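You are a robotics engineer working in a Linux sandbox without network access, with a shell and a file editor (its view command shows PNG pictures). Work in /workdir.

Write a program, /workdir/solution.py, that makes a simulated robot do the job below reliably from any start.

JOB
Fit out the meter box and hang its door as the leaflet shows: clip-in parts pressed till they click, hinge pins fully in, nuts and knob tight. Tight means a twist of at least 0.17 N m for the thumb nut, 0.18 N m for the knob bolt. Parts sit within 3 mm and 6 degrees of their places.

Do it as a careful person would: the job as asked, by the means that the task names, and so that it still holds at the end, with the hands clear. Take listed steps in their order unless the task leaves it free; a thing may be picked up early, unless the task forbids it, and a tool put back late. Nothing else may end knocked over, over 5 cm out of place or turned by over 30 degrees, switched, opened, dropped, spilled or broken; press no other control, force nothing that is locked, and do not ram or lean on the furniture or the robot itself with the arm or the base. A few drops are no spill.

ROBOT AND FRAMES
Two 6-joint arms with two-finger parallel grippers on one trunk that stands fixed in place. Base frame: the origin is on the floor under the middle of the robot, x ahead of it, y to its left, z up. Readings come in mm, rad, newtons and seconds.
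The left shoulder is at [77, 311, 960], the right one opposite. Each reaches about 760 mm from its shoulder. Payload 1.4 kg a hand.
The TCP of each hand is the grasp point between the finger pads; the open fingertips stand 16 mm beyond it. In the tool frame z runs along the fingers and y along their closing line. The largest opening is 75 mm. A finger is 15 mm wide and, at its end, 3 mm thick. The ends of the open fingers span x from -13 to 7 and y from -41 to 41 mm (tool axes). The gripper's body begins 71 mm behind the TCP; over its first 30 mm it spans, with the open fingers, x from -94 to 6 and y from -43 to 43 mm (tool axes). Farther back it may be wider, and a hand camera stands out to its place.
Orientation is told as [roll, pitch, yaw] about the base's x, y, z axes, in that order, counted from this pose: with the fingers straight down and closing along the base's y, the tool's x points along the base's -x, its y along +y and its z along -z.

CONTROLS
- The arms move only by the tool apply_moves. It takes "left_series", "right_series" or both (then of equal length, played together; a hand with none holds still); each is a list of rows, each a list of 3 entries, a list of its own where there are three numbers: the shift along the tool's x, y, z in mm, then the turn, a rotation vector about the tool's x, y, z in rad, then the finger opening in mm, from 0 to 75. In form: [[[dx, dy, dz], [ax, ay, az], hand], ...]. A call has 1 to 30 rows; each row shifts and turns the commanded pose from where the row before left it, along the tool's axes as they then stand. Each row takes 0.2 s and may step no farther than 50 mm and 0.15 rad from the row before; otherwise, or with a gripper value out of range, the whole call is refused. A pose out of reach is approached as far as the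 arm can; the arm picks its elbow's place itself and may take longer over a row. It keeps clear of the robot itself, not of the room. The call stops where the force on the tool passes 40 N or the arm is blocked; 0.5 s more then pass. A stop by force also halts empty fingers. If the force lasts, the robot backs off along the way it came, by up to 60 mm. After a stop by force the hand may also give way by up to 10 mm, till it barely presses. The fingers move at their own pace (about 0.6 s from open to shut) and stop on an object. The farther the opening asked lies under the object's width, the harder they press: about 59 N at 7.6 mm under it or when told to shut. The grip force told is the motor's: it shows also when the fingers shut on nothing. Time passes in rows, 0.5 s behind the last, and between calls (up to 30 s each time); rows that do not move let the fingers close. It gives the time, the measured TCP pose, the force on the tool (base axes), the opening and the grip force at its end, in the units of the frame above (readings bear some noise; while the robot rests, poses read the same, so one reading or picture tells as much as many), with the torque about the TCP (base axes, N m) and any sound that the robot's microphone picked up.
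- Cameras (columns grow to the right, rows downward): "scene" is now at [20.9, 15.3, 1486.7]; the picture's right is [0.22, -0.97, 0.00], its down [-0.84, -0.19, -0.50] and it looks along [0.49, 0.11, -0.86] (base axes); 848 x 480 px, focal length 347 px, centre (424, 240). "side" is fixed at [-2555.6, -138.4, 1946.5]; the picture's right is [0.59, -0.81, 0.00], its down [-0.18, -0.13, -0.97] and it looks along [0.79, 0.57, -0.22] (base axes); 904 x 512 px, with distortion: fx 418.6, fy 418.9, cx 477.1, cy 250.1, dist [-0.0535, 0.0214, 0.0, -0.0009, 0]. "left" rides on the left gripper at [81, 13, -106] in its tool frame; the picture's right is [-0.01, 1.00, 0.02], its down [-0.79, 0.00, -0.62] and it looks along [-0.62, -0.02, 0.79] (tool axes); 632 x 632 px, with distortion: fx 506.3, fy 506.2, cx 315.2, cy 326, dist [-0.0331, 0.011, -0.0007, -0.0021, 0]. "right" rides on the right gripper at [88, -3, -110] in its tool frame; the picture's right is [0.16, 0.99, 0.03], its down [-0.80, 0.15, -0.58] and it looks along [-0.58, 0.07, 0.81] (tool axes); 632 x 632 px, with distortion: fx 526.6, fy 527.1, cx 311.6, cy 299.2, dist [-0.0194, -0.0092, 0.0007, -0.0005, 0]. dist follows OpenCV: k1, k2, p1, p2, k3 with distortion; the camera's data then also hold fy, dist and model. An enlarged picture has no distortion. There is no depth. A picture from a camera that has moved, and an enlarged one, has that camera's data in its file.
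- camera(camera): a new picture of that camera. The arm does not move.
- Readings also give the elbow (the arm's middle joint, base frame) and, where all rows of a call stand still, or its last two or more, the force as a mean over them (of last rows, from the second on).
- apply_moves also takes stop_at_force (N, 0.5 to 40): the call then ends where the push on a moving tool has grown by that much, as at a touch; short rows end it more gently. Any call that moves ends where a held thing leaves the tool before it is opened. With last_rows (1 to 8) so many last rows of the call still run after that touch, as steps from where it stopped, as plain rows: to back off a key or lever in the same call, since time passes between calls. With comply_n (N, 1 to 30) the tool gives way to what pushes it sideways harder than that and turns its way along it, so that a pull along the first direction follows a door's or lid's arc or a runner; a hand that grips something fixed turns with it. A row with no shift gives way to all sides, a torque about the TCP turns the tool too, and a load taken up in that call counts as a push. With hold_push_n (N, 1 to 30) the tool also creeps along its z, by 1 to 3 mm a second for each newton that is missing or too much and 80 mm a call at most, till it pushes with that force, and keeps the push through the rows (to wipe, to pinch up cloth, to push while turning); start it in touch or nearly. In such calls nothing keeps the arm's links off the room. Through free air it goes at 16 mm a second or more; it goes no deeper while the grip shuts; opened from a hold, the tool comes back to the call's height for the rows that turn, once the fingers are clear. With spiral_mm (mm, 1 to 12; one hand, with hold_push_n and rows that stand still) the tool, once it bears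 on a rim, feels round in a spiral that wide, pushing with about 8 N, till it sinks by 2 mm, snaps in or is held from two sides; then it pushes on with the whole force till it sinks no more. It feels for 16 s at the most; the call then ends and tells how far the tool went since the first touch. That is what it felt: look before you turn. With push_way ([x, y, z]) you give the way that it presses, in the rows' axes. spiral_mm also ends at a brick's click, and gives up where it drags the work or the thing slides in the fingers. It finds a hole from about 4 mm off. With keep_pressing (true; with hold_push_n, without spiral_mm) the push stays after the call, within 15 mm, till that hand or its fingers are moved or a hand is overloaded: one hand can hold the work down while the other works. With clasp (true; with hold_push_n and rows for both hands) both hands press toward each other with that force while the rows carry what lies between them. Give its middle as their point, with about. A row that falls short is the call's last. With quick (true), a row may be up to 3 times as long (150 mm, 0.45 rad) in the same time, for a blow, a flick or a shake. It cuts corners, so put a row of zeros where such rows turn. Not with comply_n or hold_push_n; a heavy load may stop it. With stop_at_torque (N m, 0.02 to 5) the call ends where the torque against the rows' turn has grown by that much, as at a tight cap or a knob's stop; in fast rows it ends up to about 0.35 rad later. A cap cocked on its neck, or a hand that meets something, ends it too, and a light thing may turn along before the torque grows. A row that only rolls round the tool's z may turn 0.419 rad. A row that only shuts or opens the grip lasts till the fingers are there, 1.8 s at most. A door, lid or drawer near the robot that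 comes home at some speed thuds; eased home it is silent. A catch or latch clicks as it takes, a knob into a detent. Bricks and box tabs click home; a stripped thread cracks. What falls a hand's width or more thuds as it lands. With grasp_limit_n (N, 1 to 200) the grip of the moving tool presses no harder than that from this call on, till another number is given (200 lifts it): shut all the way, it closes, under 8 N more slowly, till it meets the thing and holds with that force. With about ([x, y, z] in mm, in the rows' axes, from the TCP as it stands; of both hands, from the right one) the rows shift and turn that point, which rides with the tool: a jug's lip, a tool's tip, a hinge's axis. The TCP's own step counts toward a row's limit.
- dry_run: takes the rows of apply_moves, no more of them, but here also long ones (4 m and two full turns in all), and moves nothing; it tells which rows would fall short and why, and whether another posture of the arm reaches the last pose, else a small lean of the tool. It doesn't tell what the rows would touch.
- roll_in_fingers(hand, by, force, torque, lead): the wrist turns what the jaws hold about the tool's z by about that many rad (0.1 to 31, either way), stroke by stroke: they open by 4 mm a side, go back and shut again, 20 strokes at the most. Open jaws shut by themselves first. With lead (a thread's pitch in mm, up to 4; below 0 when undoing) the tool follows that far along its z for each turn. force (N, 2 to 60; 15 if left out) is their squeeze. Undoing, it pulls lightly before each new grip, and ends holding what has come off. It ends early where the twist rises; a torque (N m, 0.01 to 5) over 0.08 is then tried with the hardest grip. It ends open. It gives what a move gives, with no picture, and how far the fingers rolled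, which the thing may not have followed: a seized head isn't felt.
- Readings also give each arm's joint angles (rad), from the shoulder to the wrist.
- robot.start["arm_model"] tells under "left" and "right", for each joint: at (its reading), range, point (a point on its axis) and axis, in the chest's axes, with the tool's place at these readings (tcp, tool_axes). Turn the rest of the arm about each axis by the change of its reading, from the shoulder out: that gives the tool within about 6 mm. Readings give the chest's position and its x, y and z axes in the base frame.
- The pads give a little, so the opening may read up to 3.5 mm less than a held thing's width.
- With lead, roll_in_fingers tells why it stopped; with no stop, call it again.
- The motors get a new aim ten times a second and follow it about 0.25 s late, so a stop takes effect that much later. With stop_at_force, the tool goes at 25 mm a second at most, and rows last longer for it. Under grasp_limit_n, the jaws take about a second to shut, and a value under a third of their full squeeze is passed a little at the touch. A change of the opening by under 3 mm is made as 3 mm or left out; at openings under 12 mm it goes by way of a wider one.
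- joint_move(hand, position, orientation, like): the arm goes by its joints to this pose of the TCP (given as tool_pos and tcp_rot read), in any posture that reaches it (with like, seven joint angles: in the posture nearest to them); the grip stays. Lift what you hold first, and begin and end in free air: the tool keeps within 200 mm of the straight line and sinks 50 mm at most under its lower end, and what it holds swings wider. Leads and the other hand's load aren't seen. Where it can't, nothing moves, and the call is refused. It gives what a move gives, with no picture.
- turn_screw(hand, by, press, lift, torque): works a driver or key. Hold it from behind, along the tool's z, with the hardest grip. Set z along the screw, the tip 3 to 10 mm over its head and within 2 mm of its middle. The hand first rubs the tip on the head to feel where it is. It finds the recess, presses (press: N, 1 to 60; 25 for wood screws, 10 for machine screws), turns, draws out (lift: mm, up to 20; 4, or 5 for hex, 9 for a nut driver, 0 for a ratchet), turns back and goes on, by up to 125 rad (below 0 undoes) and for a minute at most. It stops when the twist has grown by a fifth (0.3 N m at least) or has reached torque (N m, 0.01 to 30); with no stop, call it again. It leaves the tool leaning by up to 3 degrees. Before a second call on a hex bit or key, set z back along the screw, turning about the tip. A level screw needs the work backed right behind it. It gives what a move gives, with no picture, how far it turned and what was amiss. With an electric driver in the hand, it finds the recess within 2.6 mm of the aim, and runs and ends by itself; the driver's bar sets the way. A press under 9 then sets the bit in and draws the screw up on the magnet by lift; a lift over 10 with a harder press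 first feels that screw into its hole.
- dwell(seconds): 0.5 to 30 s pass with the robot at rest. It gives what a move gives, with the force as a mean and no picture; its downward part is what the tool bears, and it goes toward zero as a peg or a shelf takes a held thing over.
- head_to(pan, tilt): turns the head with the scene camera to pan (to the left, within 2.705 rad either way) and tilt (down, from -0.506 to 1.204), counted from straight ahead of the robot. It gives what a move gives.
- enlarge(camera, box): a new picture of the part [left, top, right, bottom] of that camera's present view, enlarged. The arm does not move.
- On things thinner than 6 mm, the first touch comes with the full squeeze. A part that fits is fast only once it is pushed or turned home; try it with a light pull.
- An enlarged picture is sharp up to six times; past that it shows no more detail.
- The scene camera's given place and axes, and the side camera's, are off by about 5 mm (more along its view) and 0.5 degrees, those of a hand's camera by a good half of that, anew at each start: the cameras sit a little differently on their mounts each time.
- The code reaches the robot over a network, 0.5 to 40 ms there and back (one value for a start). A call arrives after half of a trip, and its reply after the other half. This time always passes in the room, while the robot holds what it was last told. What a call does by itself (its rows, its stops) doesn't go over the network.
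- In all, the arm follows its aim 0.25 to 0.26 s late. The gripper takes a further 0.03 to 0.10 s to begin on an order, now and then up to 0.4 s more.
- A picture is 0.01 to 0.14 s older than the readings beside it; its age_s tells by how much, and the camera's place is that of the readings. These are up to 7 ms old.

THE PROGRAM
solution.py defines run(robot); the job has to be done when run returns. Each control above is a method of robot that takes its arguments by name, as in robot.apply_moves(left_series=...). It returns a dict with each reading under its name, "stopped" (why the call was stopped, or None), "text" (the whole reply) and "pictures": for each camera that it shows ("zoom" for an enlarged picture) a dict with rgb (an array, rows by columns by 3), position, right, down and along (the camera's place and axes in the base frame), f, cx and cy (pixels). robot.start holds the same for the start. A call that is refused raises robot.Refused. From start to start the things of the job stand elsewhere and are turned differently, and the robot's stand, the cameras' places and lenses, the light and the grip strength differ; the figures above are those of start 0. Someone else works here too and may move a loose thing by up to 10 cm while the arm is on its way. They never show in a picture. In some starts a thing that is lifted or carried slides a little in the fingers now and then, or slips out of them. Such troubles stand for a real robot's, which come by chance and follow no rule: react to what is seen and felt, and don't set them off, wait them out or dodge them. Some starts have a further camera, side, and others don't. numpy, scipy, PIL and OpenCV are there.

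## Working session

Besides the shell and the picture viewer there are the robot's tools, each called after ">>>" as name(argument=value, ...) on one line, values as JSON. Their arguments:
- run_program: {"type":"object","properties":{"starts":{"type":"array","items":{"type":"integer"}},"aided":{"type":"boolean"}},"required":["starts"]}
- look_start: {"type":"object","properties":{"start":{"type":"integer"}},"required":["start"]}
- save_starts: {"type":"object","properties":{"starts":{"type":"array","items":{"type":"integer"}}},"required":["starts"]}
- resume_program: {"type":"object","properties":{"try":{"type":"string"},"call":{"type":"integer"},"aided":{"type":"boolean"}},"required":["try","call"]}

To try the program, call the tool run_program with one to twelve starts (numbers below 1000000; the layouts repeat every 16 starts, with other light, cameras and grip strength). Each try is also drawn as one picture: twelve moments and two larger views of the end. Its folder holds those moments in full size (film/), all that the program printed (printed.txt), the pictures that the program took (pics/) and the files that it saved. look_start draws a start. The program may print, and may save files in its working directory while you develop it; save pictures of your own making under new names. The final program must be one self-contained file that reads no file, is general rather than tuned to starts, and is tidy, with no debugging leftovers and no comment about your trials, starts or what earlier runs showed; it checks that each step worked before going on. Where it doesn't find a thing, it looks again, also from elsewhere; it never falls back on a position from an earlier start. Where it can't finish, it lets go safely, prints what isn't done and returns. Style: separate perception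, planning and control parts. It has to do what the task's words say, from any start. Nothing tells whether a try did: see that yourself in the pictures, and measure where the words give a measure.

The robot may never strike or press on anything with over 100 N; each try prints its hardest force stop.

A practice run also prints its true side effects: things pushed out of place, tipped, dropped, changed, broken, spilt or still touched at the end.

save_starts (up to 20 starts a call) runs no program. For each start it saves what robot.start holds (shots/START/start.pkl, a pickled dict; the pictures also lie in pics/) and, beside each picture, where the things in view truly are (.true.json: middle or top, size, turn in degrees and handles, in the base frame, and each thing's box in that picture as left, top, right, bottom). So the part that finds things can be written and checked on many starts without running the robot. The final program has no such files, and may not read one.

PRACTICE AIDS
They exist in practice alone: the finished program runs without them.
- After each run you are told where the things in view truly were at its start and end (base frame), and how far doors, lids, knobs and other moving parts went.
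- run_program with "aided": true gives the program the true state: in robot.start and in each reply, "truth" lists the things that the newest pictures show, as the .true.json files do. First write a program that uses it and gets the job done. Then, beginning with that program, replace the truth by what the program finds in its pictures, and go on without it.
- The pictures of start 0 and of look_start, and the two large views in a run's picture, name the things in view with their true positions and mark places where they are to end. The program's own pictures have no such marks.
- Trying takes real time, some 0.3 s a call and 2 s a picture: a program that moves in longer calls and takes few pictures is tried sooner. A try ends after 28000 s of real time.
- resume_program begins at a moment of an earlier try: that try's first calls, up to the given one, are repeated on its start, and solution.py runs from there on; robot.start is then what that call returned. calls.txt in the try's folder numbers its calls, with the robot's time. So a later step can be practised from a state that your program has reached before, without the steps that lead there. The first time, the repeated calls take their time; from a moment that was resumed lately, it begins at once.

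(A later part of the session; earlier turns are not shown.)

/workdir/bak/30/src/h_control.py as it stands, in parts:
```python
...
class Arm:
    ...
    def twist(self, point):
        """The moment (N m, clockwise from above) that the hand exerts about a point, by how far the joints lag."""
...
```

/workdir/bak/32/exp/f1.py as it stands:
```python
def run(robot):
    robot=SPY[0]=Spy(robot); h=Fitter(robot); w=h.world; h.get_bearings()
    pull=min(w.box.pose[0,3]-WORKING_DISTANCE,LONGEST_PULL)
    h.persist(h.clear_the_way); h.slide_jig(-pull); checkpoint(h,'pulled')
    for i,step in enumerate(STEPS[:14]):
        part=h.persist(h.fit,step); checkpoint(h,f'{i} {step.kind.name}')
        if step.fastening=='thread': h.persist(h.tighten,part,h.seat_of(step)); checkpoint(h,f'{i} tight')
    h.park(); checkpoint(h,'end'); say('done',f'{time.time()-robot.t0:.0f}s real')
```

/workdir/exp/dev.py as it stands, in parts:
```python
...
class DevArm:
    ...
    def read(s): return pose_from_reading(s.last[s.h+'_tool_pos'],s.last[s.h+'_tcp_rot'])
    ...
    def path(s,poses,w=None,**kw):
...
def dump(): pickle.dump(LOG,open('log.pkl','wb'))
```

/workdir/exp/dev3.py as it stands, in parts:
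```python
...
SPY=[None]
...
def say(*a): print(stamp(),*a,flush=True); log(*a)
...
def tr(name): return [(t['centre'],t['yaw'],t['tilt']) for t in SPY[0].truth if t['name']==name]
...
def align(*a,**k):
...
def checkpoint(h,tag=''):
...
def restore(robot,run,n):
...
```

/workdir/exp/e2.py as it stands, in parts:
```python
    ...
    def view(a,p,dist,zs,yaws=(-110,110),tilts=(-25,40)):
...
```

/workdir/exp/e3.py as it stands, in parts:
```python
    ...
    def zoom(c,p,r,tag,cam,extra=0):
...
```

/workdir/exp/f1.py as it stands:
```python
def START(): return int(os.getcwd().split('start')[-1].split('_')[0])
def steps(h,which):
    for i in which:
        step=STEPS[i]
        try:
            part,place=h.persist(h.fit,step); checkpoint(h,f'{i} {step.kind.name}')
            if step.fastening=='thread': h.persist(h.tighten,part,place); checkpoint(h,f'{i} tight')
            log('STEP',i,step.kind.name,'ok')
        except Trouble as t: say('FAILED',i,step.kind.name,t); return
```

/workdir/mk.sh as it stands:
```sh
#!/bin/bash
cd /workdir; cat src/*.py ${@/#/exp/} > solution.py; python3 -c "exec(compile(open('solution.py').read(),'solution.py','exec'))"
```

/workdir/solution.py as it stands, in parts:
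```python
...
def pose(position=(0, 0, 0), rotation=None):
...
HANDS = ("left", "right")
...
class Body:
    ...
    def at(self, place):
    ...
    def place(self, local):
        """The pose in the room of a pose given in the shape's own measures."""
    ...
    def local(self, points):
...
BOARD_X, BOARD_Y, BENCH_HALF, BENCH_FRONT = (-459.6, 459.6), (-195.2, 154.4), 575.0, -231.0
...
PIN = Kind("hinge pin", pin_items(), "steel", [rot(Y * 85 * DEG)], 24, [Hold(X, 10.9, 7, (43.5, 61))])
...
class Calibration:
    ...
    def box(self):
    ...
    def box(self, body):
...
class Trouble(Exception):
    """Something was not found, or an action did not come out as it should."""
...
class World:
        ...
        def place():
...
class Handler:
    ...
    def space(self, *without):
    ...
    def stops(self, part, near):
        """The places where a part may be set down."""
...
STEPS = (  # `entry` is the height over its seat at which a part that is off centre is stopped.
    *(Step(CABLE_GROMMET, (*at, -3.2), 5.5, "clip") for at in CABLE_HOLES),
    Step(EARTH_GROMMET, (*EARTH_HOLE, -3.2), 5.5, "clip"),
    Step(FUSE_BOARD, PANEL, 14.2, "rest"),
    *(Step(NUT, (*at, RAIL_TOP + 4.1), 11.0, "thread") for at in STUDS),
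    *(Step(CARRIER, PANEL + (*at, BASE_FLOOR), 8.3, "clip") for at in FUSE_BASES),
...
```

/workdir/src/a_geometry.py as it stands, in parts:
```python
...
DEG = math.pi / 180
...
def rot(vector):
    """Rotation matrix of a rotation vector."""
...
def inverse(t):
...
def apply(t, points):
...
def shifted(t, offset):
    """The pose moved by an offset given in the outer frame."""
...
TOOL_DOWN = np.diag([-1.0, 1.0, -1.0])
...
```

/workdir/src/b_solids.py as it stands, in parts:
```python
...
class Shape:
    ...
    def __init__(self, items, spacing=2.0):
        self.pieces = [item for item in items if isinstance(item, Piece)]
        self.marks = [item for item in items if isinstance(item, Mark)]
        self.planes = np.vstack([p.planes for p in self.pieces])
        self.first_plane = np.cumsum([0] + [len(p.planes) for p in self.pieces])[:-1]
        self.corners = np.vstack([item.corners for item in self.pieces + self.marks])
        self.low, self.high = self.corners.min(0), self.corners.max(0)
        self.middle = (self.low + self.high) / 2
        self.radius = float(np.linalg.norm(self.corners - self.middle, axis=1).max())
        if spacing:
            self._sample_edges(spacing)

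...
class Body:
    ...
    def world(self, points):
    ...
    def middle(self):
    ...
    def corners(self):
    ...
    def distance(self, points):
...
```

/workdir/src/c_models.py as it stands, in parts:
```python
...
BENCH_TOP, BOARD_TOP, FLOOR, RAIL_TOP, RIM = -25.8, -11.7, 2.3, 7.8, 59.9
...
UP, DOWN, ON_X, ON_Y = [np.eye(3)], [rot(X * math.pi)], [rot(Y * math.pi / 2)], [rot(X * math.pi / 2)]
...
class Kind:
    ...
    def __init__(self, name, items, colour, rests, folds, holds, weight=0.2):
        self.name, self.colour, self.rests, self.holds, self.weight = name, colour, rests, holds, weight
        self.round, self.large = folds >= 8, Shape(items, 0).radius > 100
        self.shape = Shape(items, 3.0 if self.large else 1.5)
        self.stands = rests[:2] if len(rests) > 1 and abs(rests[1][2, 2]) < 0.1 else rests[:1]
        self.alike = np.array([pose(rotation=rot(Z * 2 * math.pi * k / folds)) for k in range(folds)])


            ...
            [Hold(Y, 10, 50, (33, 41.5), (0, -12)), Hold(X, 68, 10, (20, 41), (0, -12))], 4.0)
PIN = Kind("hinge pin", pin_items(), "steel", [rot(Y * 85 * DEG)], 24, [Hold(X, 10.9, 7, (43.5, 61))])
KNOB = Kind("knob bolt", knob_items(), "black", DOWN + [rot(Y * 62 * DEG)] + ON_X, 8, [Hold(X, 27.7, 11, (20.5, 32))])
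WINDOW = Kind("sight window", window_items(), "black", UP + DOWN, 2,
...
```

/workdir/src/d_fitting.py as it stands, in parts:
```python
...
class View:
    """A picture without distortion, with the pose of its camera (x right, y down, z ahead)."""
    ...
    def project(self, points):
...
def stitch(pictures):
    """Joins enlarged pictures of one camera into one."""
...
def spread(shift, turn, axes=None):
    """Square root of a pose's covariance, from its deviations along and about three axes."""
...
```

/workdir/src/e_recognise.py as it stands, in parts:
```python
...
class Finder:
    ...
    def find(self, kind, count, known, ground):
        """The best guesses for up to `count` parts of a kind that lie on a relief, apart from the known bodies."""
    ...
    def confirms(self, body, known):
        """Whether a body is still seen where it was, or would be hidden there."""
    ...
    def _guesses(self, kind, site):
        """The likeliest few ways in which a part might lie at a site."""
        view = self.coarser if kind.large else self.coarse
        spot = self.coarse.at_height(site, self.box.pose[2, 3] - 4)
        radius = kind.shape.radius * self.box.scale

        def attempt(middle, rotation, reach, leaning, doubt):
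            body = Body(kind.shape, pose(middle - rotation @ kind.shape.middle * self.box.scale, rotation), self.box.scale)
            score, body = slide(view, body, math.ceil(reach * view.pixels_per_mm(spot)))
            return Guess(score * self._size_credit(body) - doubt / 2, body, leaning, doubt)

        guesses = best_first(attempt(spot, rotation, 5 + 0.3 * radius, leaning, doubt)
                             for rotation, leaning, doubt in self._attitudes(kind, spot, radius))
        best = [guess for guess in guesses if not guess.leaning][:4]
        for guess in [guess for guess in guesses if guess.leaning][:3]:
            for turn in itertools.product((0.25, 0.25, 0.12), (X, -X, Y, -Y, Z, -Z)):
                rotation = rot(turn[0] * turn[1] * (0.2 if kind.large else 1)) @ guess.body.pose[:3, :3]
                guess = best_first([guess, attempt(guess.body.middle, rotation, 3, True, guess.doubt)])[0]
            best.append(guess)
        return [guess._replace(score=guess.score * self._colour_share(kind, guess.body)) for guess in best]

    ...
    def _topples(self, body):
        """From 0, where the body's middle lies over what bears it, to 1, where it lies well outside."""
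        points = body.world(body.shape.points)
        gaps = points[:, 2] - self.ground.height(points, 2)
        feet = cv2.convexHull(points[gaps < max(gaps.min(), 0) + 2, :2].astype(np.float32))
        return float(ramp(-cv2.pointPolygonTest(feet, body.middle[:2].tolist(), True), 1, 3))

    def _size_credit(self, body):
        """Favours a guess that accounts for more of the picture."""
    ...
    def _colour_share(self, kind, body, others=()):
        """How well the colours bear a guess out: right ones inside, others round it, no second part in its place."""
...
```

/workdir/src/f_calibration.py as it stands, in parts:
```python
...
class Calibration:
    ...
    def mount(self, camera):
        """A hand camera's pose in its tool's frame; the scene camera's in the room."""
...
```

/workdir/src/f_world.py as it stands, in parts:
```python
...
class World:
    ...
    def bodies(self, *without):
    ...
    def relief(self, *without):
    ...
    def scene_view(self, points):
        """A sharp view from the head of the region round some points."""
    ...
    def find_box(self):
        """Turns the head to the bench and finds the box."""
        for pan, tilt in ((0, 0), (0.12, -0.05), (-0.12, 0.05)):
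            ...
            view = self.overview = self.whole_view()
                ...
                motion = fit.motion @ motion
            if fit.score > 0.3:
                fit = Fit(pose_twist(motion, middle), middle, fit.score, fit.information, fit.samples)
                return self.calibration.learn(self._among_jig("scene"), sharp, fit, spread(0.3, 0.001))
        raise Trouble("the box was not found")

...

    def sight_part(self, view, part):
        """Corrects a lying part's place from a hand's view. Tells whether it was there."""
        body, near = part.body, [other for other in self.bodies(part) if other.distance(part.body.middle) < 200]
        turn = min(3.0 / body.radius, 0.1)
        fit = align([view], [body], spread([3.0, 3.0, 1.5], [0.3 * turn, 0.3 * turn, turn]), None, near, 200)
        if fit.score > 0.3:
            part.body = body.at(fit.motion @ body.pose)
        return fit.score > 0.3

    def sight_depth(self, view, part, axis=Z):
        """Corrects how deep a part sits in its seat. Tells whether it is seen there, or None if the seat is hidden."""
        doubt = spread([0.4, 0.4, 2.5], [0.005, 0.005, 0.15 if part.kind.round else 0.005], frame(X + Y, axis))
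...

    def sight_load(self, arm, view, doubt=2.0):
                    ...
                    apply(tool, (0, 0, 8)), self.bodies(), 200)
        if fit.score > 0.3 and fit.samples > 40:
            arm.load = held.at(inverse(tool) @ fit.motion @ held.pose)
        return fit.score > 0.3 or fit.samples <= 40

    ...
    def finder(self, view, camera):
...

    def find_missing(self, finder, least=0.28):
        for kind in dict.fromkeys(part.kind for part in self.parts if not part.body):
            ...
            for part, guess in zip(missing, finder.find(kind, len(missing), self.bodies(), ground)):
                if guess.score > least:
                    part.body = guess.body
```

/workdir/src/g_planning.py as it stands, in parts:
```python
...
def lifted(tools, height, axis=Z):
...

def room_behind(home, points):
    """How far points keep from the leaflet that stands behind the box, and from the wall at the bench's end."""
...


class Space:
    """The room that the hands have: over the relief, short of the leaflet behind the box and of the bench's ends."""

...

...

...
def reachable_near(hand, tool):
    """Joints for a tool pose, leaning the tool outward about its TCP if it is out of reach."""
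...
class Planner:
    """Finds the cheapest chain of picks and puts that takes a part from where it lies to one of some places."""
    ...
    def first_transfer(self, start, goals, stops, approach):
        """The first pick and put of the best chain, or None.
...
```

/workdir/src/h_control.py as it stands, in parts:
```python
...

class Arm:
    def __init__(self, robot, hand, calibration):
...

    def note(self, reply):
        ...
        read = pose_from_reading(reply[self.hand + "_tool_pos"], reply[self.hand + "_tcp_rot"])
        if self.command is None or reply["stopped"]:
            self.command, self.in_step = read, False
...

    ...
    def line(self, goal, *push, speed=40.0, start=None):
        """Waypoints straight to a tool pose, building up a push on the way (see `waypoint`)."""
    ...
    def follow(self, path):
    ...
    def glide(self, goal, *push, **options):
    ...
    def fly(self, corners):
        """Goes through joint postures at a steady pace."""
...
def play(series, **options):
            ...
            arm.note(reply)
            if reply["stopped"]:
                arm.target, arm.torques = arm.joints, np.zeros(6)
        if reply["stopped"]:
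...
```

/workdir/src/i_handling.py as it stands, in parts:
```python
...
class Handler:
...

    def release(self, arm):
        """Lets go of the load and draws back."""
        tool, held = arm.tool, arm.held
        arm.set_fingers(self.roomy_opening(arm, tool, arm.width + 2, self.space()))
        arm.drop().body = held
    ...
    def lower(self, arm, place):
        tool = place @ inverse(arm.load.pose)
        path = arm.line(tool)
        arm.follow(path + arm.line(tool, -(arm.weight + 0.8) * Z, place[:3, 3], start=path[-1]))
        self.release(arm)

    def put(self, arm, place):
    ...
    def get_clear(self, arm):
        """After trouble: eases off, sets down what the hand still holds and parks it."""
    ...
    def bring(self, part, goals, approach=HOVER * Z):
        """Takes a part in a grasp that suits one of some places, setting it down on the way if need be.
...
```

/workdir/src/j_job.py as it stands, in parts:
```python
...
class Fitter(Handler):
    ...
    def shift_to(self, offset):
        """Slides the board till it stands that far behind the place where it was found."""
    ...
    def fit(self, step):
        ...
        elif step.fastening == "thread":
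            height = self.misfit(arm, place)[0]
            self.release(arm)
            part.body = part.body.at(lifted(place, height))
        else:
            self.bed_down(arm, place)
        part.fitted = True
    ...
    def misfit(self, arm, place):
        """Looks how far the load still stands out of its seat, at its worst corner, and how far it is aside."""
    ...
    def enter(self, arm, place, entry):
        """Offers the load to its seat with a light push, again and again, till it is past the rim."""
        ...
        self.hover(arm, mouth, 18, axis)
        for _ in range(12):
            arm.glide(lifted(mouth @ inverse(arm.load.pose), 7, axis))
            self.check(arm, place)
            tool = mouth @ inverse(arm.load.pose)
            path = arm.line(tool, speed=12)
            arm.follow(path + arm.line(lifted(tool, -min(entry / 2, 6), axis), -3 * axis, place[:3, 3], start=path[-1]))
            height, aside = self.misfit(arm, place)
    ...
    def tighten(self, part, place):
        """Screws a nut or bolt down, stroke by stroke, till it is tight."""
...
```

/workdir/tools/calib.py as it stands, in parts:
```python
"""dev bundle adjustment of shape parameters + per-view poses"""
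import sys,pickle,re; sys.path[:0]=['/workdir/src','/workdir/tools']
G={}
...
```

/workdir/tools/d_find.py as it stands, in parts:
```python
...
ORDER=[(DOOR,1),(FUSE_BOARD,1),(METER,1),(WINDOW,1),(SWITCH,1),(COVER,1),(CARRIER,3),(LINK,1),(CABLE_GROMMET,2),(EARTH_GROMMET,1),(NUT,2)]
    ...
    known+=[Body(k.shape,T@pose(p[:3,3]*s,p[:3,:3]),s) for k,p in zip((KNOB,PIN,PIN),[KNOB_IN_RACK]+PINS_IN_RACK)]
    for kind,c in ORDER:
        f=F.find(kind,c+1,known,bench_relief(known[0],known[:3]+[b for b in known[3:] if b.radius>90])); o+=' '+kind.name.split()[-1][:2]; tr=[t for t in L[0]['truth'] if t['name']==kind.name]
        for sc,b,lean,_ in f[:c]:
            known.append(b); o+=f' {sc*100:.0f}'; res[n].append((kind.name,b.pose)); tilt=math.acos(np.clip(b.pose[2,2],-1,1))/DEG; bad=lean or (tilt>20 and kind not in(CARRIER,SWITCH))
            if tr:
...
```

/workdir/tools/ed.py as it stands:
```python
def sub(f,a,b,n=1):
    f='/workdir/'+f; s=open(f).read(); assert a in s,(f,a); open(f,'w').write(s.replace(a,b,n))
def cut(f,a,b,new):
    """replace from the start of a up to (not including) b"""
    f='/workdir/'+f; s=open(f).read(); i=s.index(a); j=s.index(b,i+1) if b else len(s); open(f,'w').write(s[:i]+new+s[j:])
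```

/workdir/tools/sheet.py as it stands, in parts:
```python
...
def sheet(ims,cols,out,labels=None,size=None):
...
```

```bash
cd /workdir && cat > /tmp/e.py <<'E'
import sys; sys.path.insert(0,'/workdir/tools')
from ed import *
cut('src/g_planning.py','def room_behind','class Space','''def room_within(home, points):
    """How far points keep from the leaflet behind the box, the wall at the bench's end, the robot's stand and its trunk."""
    x, y, z = np.moveaxis(home.local(points), -1, 0)
    room = np.minimum(np.maximum(BOARD_Y[1] + 12 + 0.2 * z - y, np.abs(x) - 300), 640 - x)
    x, y, z = np.moveaxis(points, -1, 0)
    return np.minimum.reduce([room, np.maximum(x - 180, z - 875), np.hypot(x - 60, np.maximum(np.abs(y) - 300, 0)) - 60])


''')
sub('src/g_planning.py','room_behind','room_within',9)
sub('src/g_planning.py','over the relief, short of the leaflet behind the box and of the bench\'s ends.','over the relief and within the bounds.')
sub('src/h_control.py','''        if self.command is None or reply["stopped"]:''','''        if self.command is None or hitch(reply):''')
sub('src/h_control.py','''class Arm:''','''def hitch(reply):
    """Why a call was stopped or fell short, if it did."""
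    return reply["stopped"] or next((line for line in reply["text"].splitlines() if "out of reach" in line), None)


class Arm:''')
cut('src/h_control.py','''            if reply["stopped"]:
                arm.target''',None,'''            if hitch(reply):
                arm.target, arm.torques = arm.joints, np.zeros(6)
        if hitch(reply):
            raise Trouble(hitch(reply))
''')
E
python3 /tmp/e.py; cat > tools/state.py <<'E'
"""from state import *; h=load(run,n): a checkpoint, offline"""
import glob,sys
exec(compile(''.join(open(f).read() for f in sorted(glob.glob('/workdir/src/*.py')))+open('/workdir/exp/dev3.py').read(),'solution.py','exec'))
from sheet import sheet
import json
def log(*a): pass
def drawn(*a,**k): pass
class R0: start={'clock':0}; Refused=Exception
def load(run,n): return restore(R0,run,n)
def pic(run,n):
    f=glob.glob(f'/workdir/runs/{run}/pics/{n:03d}_*.png')[0]; p=json.load(open(f[:-3]+'json')); p['rgb']=cv2.imread(f)[:,:,::-1].copy(); return p
E
cat > /tmp/t.py <<'E'
import sys; sys.path.insert(0,'/workdir/tools')
from state import *
h=load('032_start0',363); w=h.world; box=w.box
p=[p for p in w.parts if p.kind is PIN and not p.fitted][0]; st=STEPS[15]; seat=box.place(pose(st.seat,st.turn)); print(p.body.pose,len(p.failed_grasps))
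oc=Planner._cheapest_chain
def cc(s,costs,n):
    c=oc(s,costs,n); pl=0; o=''
    for g,q in c: o+=f' {HANDS[g//(costs.shape[1]//2)]} g{g} {costs[pl,g]:.1f}->{q} {costs[q,g]:.1f};'; pl=q
    LL[0]=o; return c
LL=[0]; Planner._cheapest_chain=cc
for i in range(4):
    P=Planner(PIN,box.scale,h.space(p),h.offsets); t=P.first_transfer(p.body.pose,[seat],h.stops(p,p.body.middle),60*seat[:3,2]); print(LL[0],t.place[:3,3],t.place[:3,2]); p.body=p.body.at(t.place)
    if t.final: break
E
cd tools; python3 /tmp/t.py
```

```text
[[  0.     1.     0.02 444.63]
 [ -0.06  -0.02   1.   227.43]
 [  1.    -0.01   0.06 754.51]
 [  0.     0.     0.     1.  ]] 1
 left g175 4.1->5 0.9; left g85 4.9->20 5.4; right g320 2.8->1 6.0; [448.   227.33 758.21] [0.   1.   0.09]
 left g85 4.9->20 5.4; right g320 2.8->1 6.0; [ 548.67 -116.    758.21] [-1.    0.    0.09]
 right g320 2.8->1 6.0; [572.05 -20.25 826.23] [-0.01 -1.   -0.  ]
```

```bash
cd /workdir && grep "^\[3[4-6][0-9] " runs/032_start0/log.txt | cut -c1-140; cat > /tmp/t.py <<'E'
import sys; sys.path.insert(0,'/workdir/tools')
from state import *
h=load('032_start0',363); w=h.world; box=w.box
print(box.pose[:3,3],box.scale,box.world((0,0,BOARD_TOP)))
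for p in w.parts: print(p.kind.name,p.body.middle.round(1),p.body.corners[:,2].min().round(1))
E
cd tools; python3 /tmp/t.py; python3 dbg.py 032_start0 4 320 349:362
```

```text
[341 506s]    load 0.44 n117 [0.2 0.5 0.1] [-0.6 -0.2 -0. ] w 8.8
[341 506s] pick hinge pin left 10.3 reads 8.8 lean 5 grip 59.1 tip [-0.8 -0.3 49.2] plan [ 0.   0.  49.3]
[343 508s]    sight 0.58 n500 [-0.5  0.3 -0.7] [ 0.   0.2 -0.1]
[343 508s]    load 0.44 n117 [-0.  0.  0.] [-0.2 -0.1 -0.1] w 8.8
[343 508s]   off [ 1.9 -1.3 29. ] [-0.2 -0.5 -0.2] lean 6
[348 514s]    sight 0.54 n394 [-1.   0.4 -0.6] [ 0.1  0.3 -0. ]
[348 514s]    part hinge pin 0.40 n74 [-0.5 -1.1 -0.8] [-1.3 -0.1 -1.1]
[350 515s]    sight 0.54 n361 [-0.1  0.1 -0.3] [ 0.1  0.  -0. ]
[350 515s]    part hinge pin 0.45 n71 [-0.3  0.2 -0.2] [-0.8 -0.  -0.1]
[352 520s]    home [-0.  -0.8 -1.6]
[355 522s]    load 0.46 n110 [0.2 1.4 0.5] [ 0.1 -0.1 -0.4] w 9.0
[355 522s] pick hinge pin left 10.3 reads 9.0 lean 3 grip 59.2 tip [-2.4 -0.2 47. ] plan [ 0.   0.  49.3]
[357 524s]    sight 0.57 n500 [-0.   1.2 -0.3] [ 0.2  0.1 -0. ]
[357 524s]    load 0.48 n110 [0.1 0.1 0. ] [-0.5 -0.1 -0.1] w 9.0
[357 524s]   off [ 0.7 -1.1 28.5] [ 0.2 -0.7 -0.3] lean 5
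[362 529s]    sight 0.57 n347 [-0.2  0.4 -0.2] [0.1 0.1 0. ]
[362 529s]    part hinge pin 0.49 n59 [ 0.   0.7 -0.3] [-1.5 -0.  -1. ]
[362 529s] persist:2457 fit:2251 bring:2135 
[362 529s] FAILED 15 hinge pin no grasp takes the hinge pin to its place
[363 534s] CHECKPOINT end
[363 534s] done 488s real
[467.08  66.05 767.72] 0.9437101621574304 [467.08  66.05 756.68]
case door [472.5  66.  833.5] 814.0
fuse board [ 569.1 -269.6  765.8] 756.7
electric meter [ 430.2 -135.5  773.7] 756.7
sight window [348.5 281.  762.7] 756.7
main switch [ 379.8 -321.4  765.1] 756.7
terminal cover [ 414.7 -257.8  764.2] 756.7
fuse carrier [ 346.5 -224.1  763.3] 756.7
fuse carrier [316.4  49.4 763.3] 756.7
fuse carrier [ 312.8 -302.2  763.3] 756.7
neutral link [323.1 -14.2 766.3] 757.0
cable grommet [308.  170.3 764.7] 756.7
cable grommet [337.3 101.4 764.7] 756.7
earth grommet [324.2 218.  766.8] 758.7
thumb nut [374.8 237.  763.6] 756.0
thumb nut [ 333.  -109.   764.2] 756.7
knob bolt [336.3 371.8 783.3] 768.2
hinge pin [445.2 256.1 756.4] 752.0
hinge pin [573.7 179.3 826.2] 821.1
4
```

View /tmp/s.jpg

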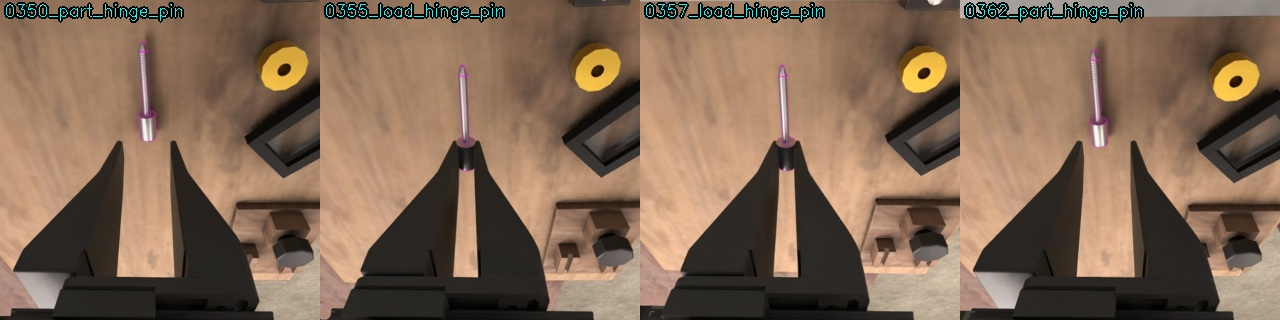

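```bash
cd /workdir && cat > /tmp/e.py <<'E'
import sys; sys.path.insert(0,'/workdir/tools')
from ed import *
sub('src/c_models.py','"steel", [rot(Y * 85 * DEG)], 24,','"steel", ON_X, 24,')
sub('src/c_models.py','DOWN + [rot(Y * 62 * DEG)] + ON_X, 8,','DOWN + ON_X + UP + [rot(Y * 62 * DEG)], 8,\n           ')
cut('src/f_world.py','    def sight_part','    def sight_depth','''    def sight_part(self, view, part):
        """Corrects a lying part's place, but not its height, from a hand's view. Tells whether it was there."""
        body, near = part.body, [other for other in self.bodies(part) if other.distance(part.body.middle) < 200]
        turn = min(3.0 / body.radius, 0.1)
        fit = align([view], [body], spread([3.0, 3.0, 1.5], [0.3 * turn, 0.3 * turn, turn]), None, near, 200)
        if fit.score > part.kind.least_score:
            ray = apply(fit.motion, body.middle) - view.eye
            part.body = body.at(shifted(fit.motion @ body.pose, -ray * fit.twist[2] / ray[2]))
        return fit.score > part.kind.least_score

''')
sub('src/i_handling.py','''        tool = place @ inverse(arm.load.pose)
        path = arm.line(tool)
        arm.follow(path + arm.line(tool, -(arm.weight + 0.8) * Z, place[:3, 3], start=path[-1]))
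        self.release(arm)
''','''        tool = place @ inverse(arm.load.pose)
        path = arm.line(tool)
        arm.follow(path + arm.line(tool, -(arm.weight + 0.8) * Z, place[:3, 3], start=path[-1]))
        self.release(arm, shifted(place, (arm.held.pose - place)[:3, 3] * [1, 1, 0]))
''')
sub('src/i_handling.py','''    def release(self, arm):
        """Lets go of the load and draws back."""
        tool, held = arm.tool, arm.held
''','''    def release(self, arm, place):
        """Lets go of the load at a place and draws back."""
        tool, held = arm.tool, arm.load.at(place)
''')
sub('src/j_job.py','''            height = self.misfit(arm, place)[0]
            self.release(arm)
            part.body = part.body.at(lifted(place, height))
''','''            self.release(arm, lifted(place, self.misfit(arm, place)[0]))
''')
sub('src/j_job.py','''        self.release(arm)
        part.body = part.body.at(place)
''','''        self.release(arm, place)
''')
sub('src/j_job.py','''                self.release(arm)
                part.body = part.body.at(place)
                return
''','''                return self.release(arm, place)
''')
sub('src/j_job.py','for _ in range(12):\n            arm.glide(lifted(mouth','for attempt in range(12):\n            arm.glide(lifted(mouth')
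sub('src/j_job.py','''            path = arm.line(tool, speed=12)
            arm.follow(path + arm.line(lifted(tool, -min(entry / 2, 6), axis), -3 * axis,''','''            path, push = arm.line(tool, speed=12), -(3 + 0.6 * attempt) * axis
            arm.follow(path + arm.line(lifted(tool, -min(entry / 2, 6), axis), push,''')
E
python3 /tmp/e.py; cat > /tmp/t.py <<'E'
import sys; sys.path.insert(0,'/workdir/tools')
from state import *
ims=[]
for run,n,P in (('032_start5',316,(347,-88,760)),('032_start0',363,(445,256,760))):
    h=load(run,n); w=h.world
    N=[int(f.split('/')[-1][:3]) for f in sorted(glob.glob(f'/workdir/runs/{run}/pics/*zoom.png'))]
    G=np.split(N,np.flatnonzero(np.diff(N)>1)+1); g=[g for g in G if len(g)>11][-1][-12:]; print(g)
    v=View(stitch([pic(run,k) for k in g]),w.calibration.mount('scene')); F=w.finder(v,'scene')
    x,y=v.project(P).astype(int); ims.append(cv2.resize(v.rgb[y-100:y+100,x-100:x+100],(400,400)))
    c=F.colours['steel'][y//2-50:y//2+50,x//2-50:x//2+50]; ims.append(cv2.resize(np.dstack([c*255]*3).astype(np.uint8),(400,400)))
    pin=[p for p in w.parts if p.kind is PIN and not p.fitted][0]; pin.body=None
    for g in F.find(PIN,3,w.bodies(),w.relief(*(p for p in w.parts if not (p.fitted or p.kind.large)))): print(round(g.score,2),g.body.middle,F._colour_share(PIN,g.body),F._size_credit(g.body),F._topples(g.body))
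sheet(ims,4,'/tmp/s.jpg')
E
cd tools; python3 /tmp/t.py
```

```text
[272 273 274 275 276 277 278 279 280 281 282 283]
0.16 [347.87 -87.7  760.63] 0.9543590519609482 0.9229079239599965 1.0
0.12 [313.85 543.88 746.83] 0.7171221531859232 0.9661016450088122 0.0
[310 311 312 313 314 315 316 317 318 319 320 321]
0.16 [307.56 508.96 748.5 ] 0.655268902366872 0.9667980758632126 0.0
0.07 [285.79 496.85 751.5 ] 0.49667189973582937 0.9392266140809375 0.0
0.06 [282.39 312.31 755.5 ] 0.3398376453003151 0.9329271366223575 0.0
```

View /tmp/s.jpg

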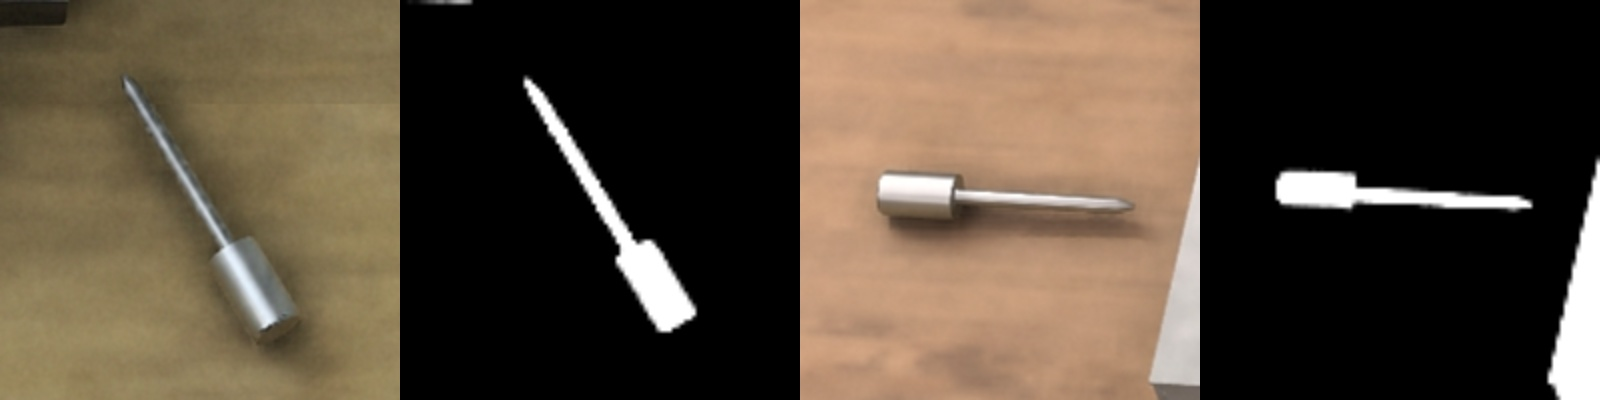

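```bash
cd /workdir && cat > /tmp/e.py <<'E'
import sys; sys.path.insert(0,'/workdir/tools')
from ed import *
sub('src/b_solids.py','''        self.middle = (self.low + self.high) / 2
''','''        self.middle = (self.low + self.high) / 2
        self.centroid = np.average([p.corners.mean(0) for p in self.pieces], 0,
                                   [np.ptp(p.corners, axis=0).prod() for p in self.pieces])
''')
sub('src/c_models.py','''        self.stands =''','''        self.least_score = 0.2 if colour == "steel" and not self.large else 0.3
        self.stands =''')
sub('src/e_recognise.py','pose(middle - rotation @ kind.shape.middle * self.box.scale, rotation)','pose(middle - rotation @ kind.shape.centroid * self.box.scale, rotation)')
sub('src/e_recognise.py','attempt(guess.body.middle, rotation, 3,','attempt(guess.body.world(kind.shape.centroid), rotation, 3,')
sub('src/e_recognise.py','body.middle[:2].tolist(), True), 1, 3))','body.world(body.shape.centroid)[:2].tolist(), True), 1, 3))')
sub('src/f_world.py','''        if fit.score > 0.3:
            part.body = part.body.at(shifted(part.body.pose, axis * (fit.twist[:3] @ axis)))
        return fit.score > 0.3
''','''        if fit.score > part.kind.least_score:
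            part.body = part.body.at(shifted(part.body.pose, axis * (fit.twist[:3] @ axis)))
        return fit.score > part.kind.least_score
''')
sub('src/f_world.py','if fit.score > 0.3 and fit.samples > 40','if fit.score > arm.part.kind.least_score and fit.samples > 40')
sub('src/f_world.py','return fit.score > 0.3 or fit.samples <= 40','return fit.score > arm.part.kind.least_score or fit.samples <= 40')
sub('src/f_world.py','def find_missing(self, finder, least=0.28):','def find_missing(self, finder, strictness=0.93):')
sub('src/f_world.py','if guess.score > least:','if guess.score > strictness * kind.least_score:')
sub('src/i_handling.py',', 0.4)',', 1.35)',2)
sub('tools/d_find.py','''    for kind,c in ORDER:
''','''    extra=[] if F.confirms(known[3],known[:3]) else [(KNOB,1)]
    if extra: del known[3]
    for kind,c in ORDER[:4]+extra+ORDER[4:]:
''')
sub('tools/d_find.py','bad=lean or','bad=kind is KNOB or lean or')
E
python3 /tmp/e.py; cd tools; export OMP_NUM_THREADS=1; python3 d_find.py
```

```text
 0 do 67|- bo 61|- me 62|5 wi 67|- sw 75|10 co 77|- ca 66 63 59|5 li 64|- gr 75 70|- gr 79|- nu 74 65|- 15s
 1 do 59|8 bo 68|- me 58|- wi 74|- bo 29|24 sw 61|24 co 72|- ca 67 63 57|- li 61|4 gr 57 22(!159 t118/0)|10 gr 77|- nu 77 70|- 17s
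 2 do 68|- bo 67|- me 64|9 wi 75|- sw 53|26 co 80|- ca 60 58 52|- li 62|- gr 46 43|- gr 80|- nu 75 64|- 16s
 3 do 61|- bo 63|- me 57|-5 wi 73|- sw 60|26 co 88|- ca 74 62 56|-10 li 55|- gr 73 62|- gr 77|- nu 72 64|- 17s
 4 do 64|- bo 64|- me 61|8 wi 83|- sw 69|25 co 74|- ca 63 62 57|-14 li 60|- gr 49 48(!-1 t28/44)|0 gr 75|- nu 76 71|- 14s
 5 do 69|- bo 69|- me 55|13 wi 63|- sw 61|20 co 74|- ca 69 60 52|- li 66|- gr 76 76|- gr 63|- nu 71 70|- 15s
 6 do 60|-11 bo 62|- me 55|- wi 55|7 sw 64|24 co 74|- ca 69 59 47|- li 55|8 gr 74 58|- gr 73|- nu 61 31|- 16s
 7 do 62|- bo 70|- me 65|- wi 51|- sw 63|23 co 83|- ca 64 54 53|- li 59|- gr 77 66|- gr 77|- nu 77 65|- 16s
 8 do 65|- bo 69|- me 65|- wi 66|- sw 68|22 co 71|- ca 63 54 52|- li 46|- gr 76 76|15 gr 65|- nu 72 58|- 15s
 9 do 56|-11 bo 69|- me 53|-6 wi 70|- sw 69|20 co 73|- ca 69 69 59|- li 56|-2 gr 76 76|- gr 75|- nu 76 57|- 17s
10 do 65|2 bo 64|- me 61|- wi 83|- bo 35|30 sw 62|19 co 80|- ca 59 54 53|15 li 55|- gr 70 14(!193 t90/0)|12 gr 71(!1 t0/180)|- nu 60 34|- 16s
11 do 66|- bo 66|- me 64|-5 wi 78|- sw 69|19 co 65|- ca 71 63 57|- li 61|- gr 64 38|- gr 77|- nu 73 71|- 16s
12 do 51|- bo 62|- me 58|-11 wi 68|- sw 71|20 co 82|- ca 58 56 55|13 li 60|- gr 75 70|0 gr 72|- nu 75 63|- 15s
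13 do 58|15 bo 67|- me 58|5 wi 71|20 sw 60|20 co 78|- ca 65 62 58|11 li 58|- gr 75 73|- gr 75|- nu 80 66|- 16s
14 do 60|- bo 65|- me 55|- wi 80|- sw 55|18 co 78|- ca 61 56 55|- li 56|- gr 76 71|7 gr 79|- nu 75 64|- 16s
15 do 66|- bo 48|- me 65|- wi 73|- sw 64|22 co 76|- ca 67 67 61|- li 65|- gr 75 74|- gr 74|- nu 78 72|- 15s
```

View /tmp/s.jpg

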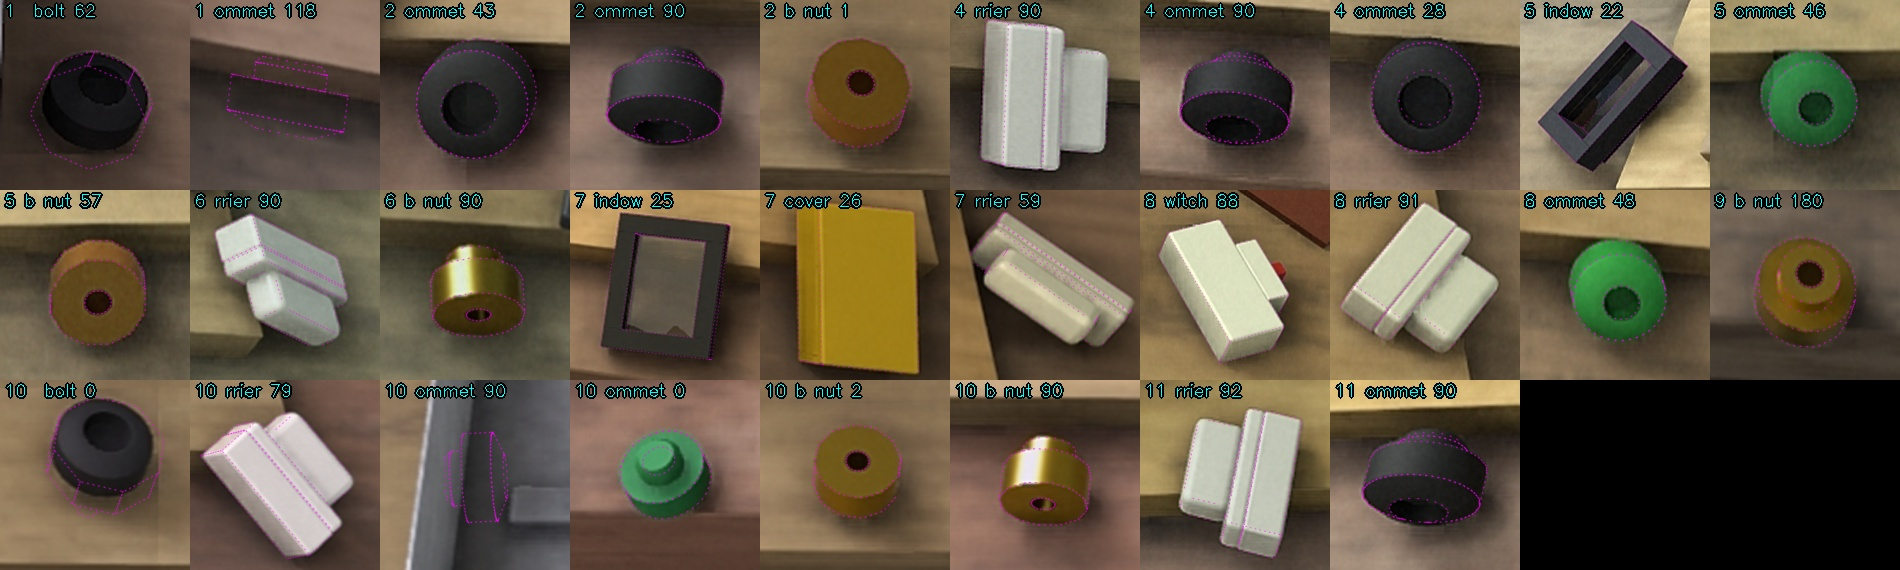

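```bash
cd /workdir && cat > exp/g3.py <<'E'
def run(robot):
    h=restore(robot,'032_start0',189); w=h.world; step=STEPS[16]; box=w.box
    part=[p for p in w.parts if p.kind is KNOB][0]
    arm,place=h.bring(part,[pose(np.multiply(step.seat,box.scale))])
    T0=arm.tool
    for T in (pose((380,150,1130),rot(-Y*1.3)@TOOL_DOWN),pose((330,100,1130),rot(-Z*1.2)@rot(-Y*1.5)@TOOL_DOWN)):
        arm.fly([arm.joints,reachable_near('left',lifted(arm.tool,60)),reachable_near('left',T)])
        v=w.scene_view(arm.held.corners); drawn(v,[arm.held],'knob'); pickle.dump((v.rgb,v.f,v.centre,v.pose,arm.held.pose,box.scale),open(f'knob{SPY[0].n}.pkl','wb'))
    h.enter(arm,place,step.entry*box.scale); h.release(arm,lifted(place,h.misfit(arm,place)[0])); part.fitted=True; checkpoint(h,'knob set'); say(tr('knob bolt'),[t['name'] for t in SPY[0].truth])
    try: h.tighten(part,place)
    except Trouble as t: say(t); h.get_clear(arm)
    checkpoint(h,'tight')
    steps(h,[17]); h.shift_to(-10); checkpoint(h,'end'); say(w.home.local(w.box.pose[:3,3]))
E
./mk.sh dev3.py f1.py f2.py g3.py
```

```text
(no output)
```

>>> resume_program(try="032_start0", call=189, aided=true)

```text
start 0: the program ran to its end; ended at 730 s after 202 calls; force stops 0; side effects: none; picture: runs/035_start0/film.png
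truly, at the start (base frame, mm): fuse board middle [674.0, -261.0, 766.0], turned -65.0 degrees; case door middle [596.0, 370.0, 777.0], turned 91.0 degrees; hinge pin middle [406.0, 432.0, 778.0], turned 88.0 degrees; hinge pin middle [451.0, 433.0, 778.0], turned 88.0 degrees; cable grommet middle [404.0, 174.0, 765.0], turned 21.0 degrees; cable grommet middle [435.0, 106.0, 765.0], turned -2.0 degrees; earth grommet middle [362.0, 326.0, 751.0], turned 11.0 degrees; thumb nut middle [435.0, -105.0, 765.0], turned -48.0 degrees; thumb nut middle [365.0, -47.0, 750.0], turned -156.0 degrees; fuse carrier middle [415.0, 53.0, 764.0], turned 134.0 degrees; fuse carrier middle [418.0, -298.0, 764.0], turned 118.0 degrees; fuse carrier middle [450.0, -220.0, 764.0], turned 36.0 degrees; neutral link middle [390.0, -278.0, 766.0], turned 59.0 degrees; main switch middle [485.0, -316.0, 766.0], turned -151.0 degrees; electric meter middle [533.0, -130.0, 773.0], turned 119.0 degrees; terminal cover middle [519.0, -252.0, 765.0], turned -75.0 degrees
truly, at the end (base frame, mm): fuse board middle [620.0, -272.0, 766.0], turned -73.0 degrees; case door middle [568.0, 74.0, 834.0], turned -98.0 degrees; hinge pin middle [457.0, 453.0, 778.0], turned 170.0 degrees; hinge pin middle [683.0, 174.0, 827.0], turned 171.0 degrees; cable grommet middle [417.0, 198.0, 765.0], turned 13.0 degrees; cable grommet middle [437.0, 126.0, 765.0], turned -10.0 degrees; earth grommet middle [439.0, 242.0, 765.0], turned -90.0 degrees; thumb nut middle [406.0, -82.0, 765.0], turned -57.0 degrees; thumb nut middle [493.0, 255.0, 765.0], turned 132.0 degrees; fuse carrier middle [411.0, 77.0, 764.0], turned 126.0 degrees; fuse carrier middle [362.0, -271.0, 764.0], turned 110.0 degrees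; fuse carrier middle [405.0, -198.0, 764.0], turned 28.0 degrees; neutral link middle [409.0, 13.0, 766.0], turned -159.0 degrees; main switch middle [425.0, -299.0, 766.0], turned -160.0 degrees; electric meter middle [500.0, -122.0, 773.0], turned 111.0 degrees; terminal cover middle [469.0, -241.0, 765.0], turned -83.0 degrees
[214 378s] [] ['fuse board', 'case door', 'hinge pin', 'hinge pin', 'cable grommet', 'cable grommet', 'earth grommet', 'thumb nut', 'thumb nut', 'fuse carrier', 'fuse carrier', 'fuse carrier', 'neutral link', 'main switch', 'electric meter', 'terminal cover']
[391 730s] [-0.6  -2.17  0.  ]
```

```bash
cd /workdir && grep -v "   sight\|   load\|home\|twist" runs/035_start0/log.txt | cut -c1-140 | grep -v "'fuse board'"; grep twist runs/035_start0/log.txt | awk '{printf "%s/%s ",$4,$6; s+=$6} END{print s}'; cd tools; python3 - <<'E'
import glob,cv2,os
from sheet import sheet
F=sorted(glob.glob('/workdir/runs/035_start0/dbg/*')); print([os.path.basename(f)[:9] for f in F])
F=[f for f in F if 'knob.jpg' in f]+[f for f in F if 'load_knob' in f][-1:]+[f for f in F if 'depth' in f]+[f for f in F if 'window' in f][-1:]
ims=[cv2.imread(f)[:,:,::-1] for f in F]; ims=[cv2.resize(i[:,(i.shape[1]-i.shape[0])//2:][:,:i.shape[0]],(420,420),interpolation=cv2.INTER_AREA) for i in ims]
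sheet(ims,3,'/tmp/s.jpg')
E
```

```text
[192 340s]    part knob bolt 0.74 n120 [ 0.7  0.3 -0.1] [ 1.2  0.9 -0.8]
[199 352s] pick knob bolt left 26.1 reads 27.2 lean 2 grip 58.3 tip [-0.3  0.3 17.4] plan [ 0.   0.  18.3]
[206 370s]   off [-3.4 -0.3 16.4] [-0.5  0.1 -0.1] lean 1
[208 372s]   off [ 0.6 -1.4 19.8] [-0.3 -0.4 -0.4] lean 0
[210 374s]   off [-0.3  0.5  5.2] [ 0.3  0.7 -0.1] lean 1
[210 374s]   misfit [5.4 0.5]
[211 374s]   off [-0.2  0.4  5.2] [ 0.3  0.7 -0.2] lean 1
[211 374s]   misfit [5.4 0.5]
[214 378s] CHECKPOINT knob set
[335 628s]    depth knob bolt True 0.76 n120 [-0.4 -0.2 -0.1] [ 0.1 -0.  -6.4]
[335 628s] CHECKPOINT tight
[338 637s]    part sight window 0.82 n286 [ 0.9  1.  -0.6] [-0.   0.4  0.2]
[344 646s] pick sight window left 43.4 reads 40.2 lean 14 grip 59.1 tip [-0.3  1.1  7.4] plan [0.  0.  7.9]
[347 654s]   off [-1.8 -1.8 14.2] [-0.9  0.3 -0.6] lean 14
[349 656s]   off [-0.7 -0.6  7.7] [-0.7  0.  -0.1] lean 14
[351 658s]   off [-0.4  0.2  1. ] [-0.1 -0.2  0. ] lean 15
[351 658s]   misfit [1.1 0.4]
[352 659s]    push 10 [-1.4  0.4 -1.5] [2.5, -1.3, 10.9]
[353 660s]    push 16 [-1.2  0.5 -2.3] [1.2, 0.3, 12.9]
[354 661s] NOTE heard: snap
[354 661s]    push 22 [-1.9  0.6 -4.3] [3.1, -0.8, 17.4]
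[358 667s] CHECKPOINT 17 sight window
[358 667s] STEP 17 sight window ok
[391 730s]    jig 0.27 n1200 [ 5.2 -1.5  0. ] [ 0.   0.  -7.2] [557.45  64.79 767.72  -1.71   0.94]
[391 730s] CHECKPOINT end
[391 730s] [-0.6  -2.17  0.  ]
0.02/-45 0.04/-45 0.05/-45 0.05/-45 0.06/-45 0.02/-45 0.04/-45 0.02/-45 -0.02/-45 0.00/-45 0.03/-45 -0.01/-45 0.00/-45 0.02/-45 0.05/-45 0.04/-45 0.05/-45 0.02/-45 0.02/-45 0.02/-45 0.00/-45 0.00/-45 0.05/-45 0.05/-45 0.01/-45 -0.01/-45 -0.01/-45 0.05/-45 0.06/-45 0.01/-45 0.04/-45 0.02/-45 0.06/-45 0.05/-45 0.04/-45 0.07/-45 0.07/-45 0.06/-45 0.05/-45 0.04/-45 0.06/-45 0.11/-45 0.53/-45 0.63/-15 0.75/-15 -1965
['0192_part', '0199_load', '0202_knob', '0204_knob', '0206_load', '0208_load', '0210_load', '0211_load', '0335_dept', '0338_part', '0344_load', '0347_load', '0349_load', '0351_load']
```

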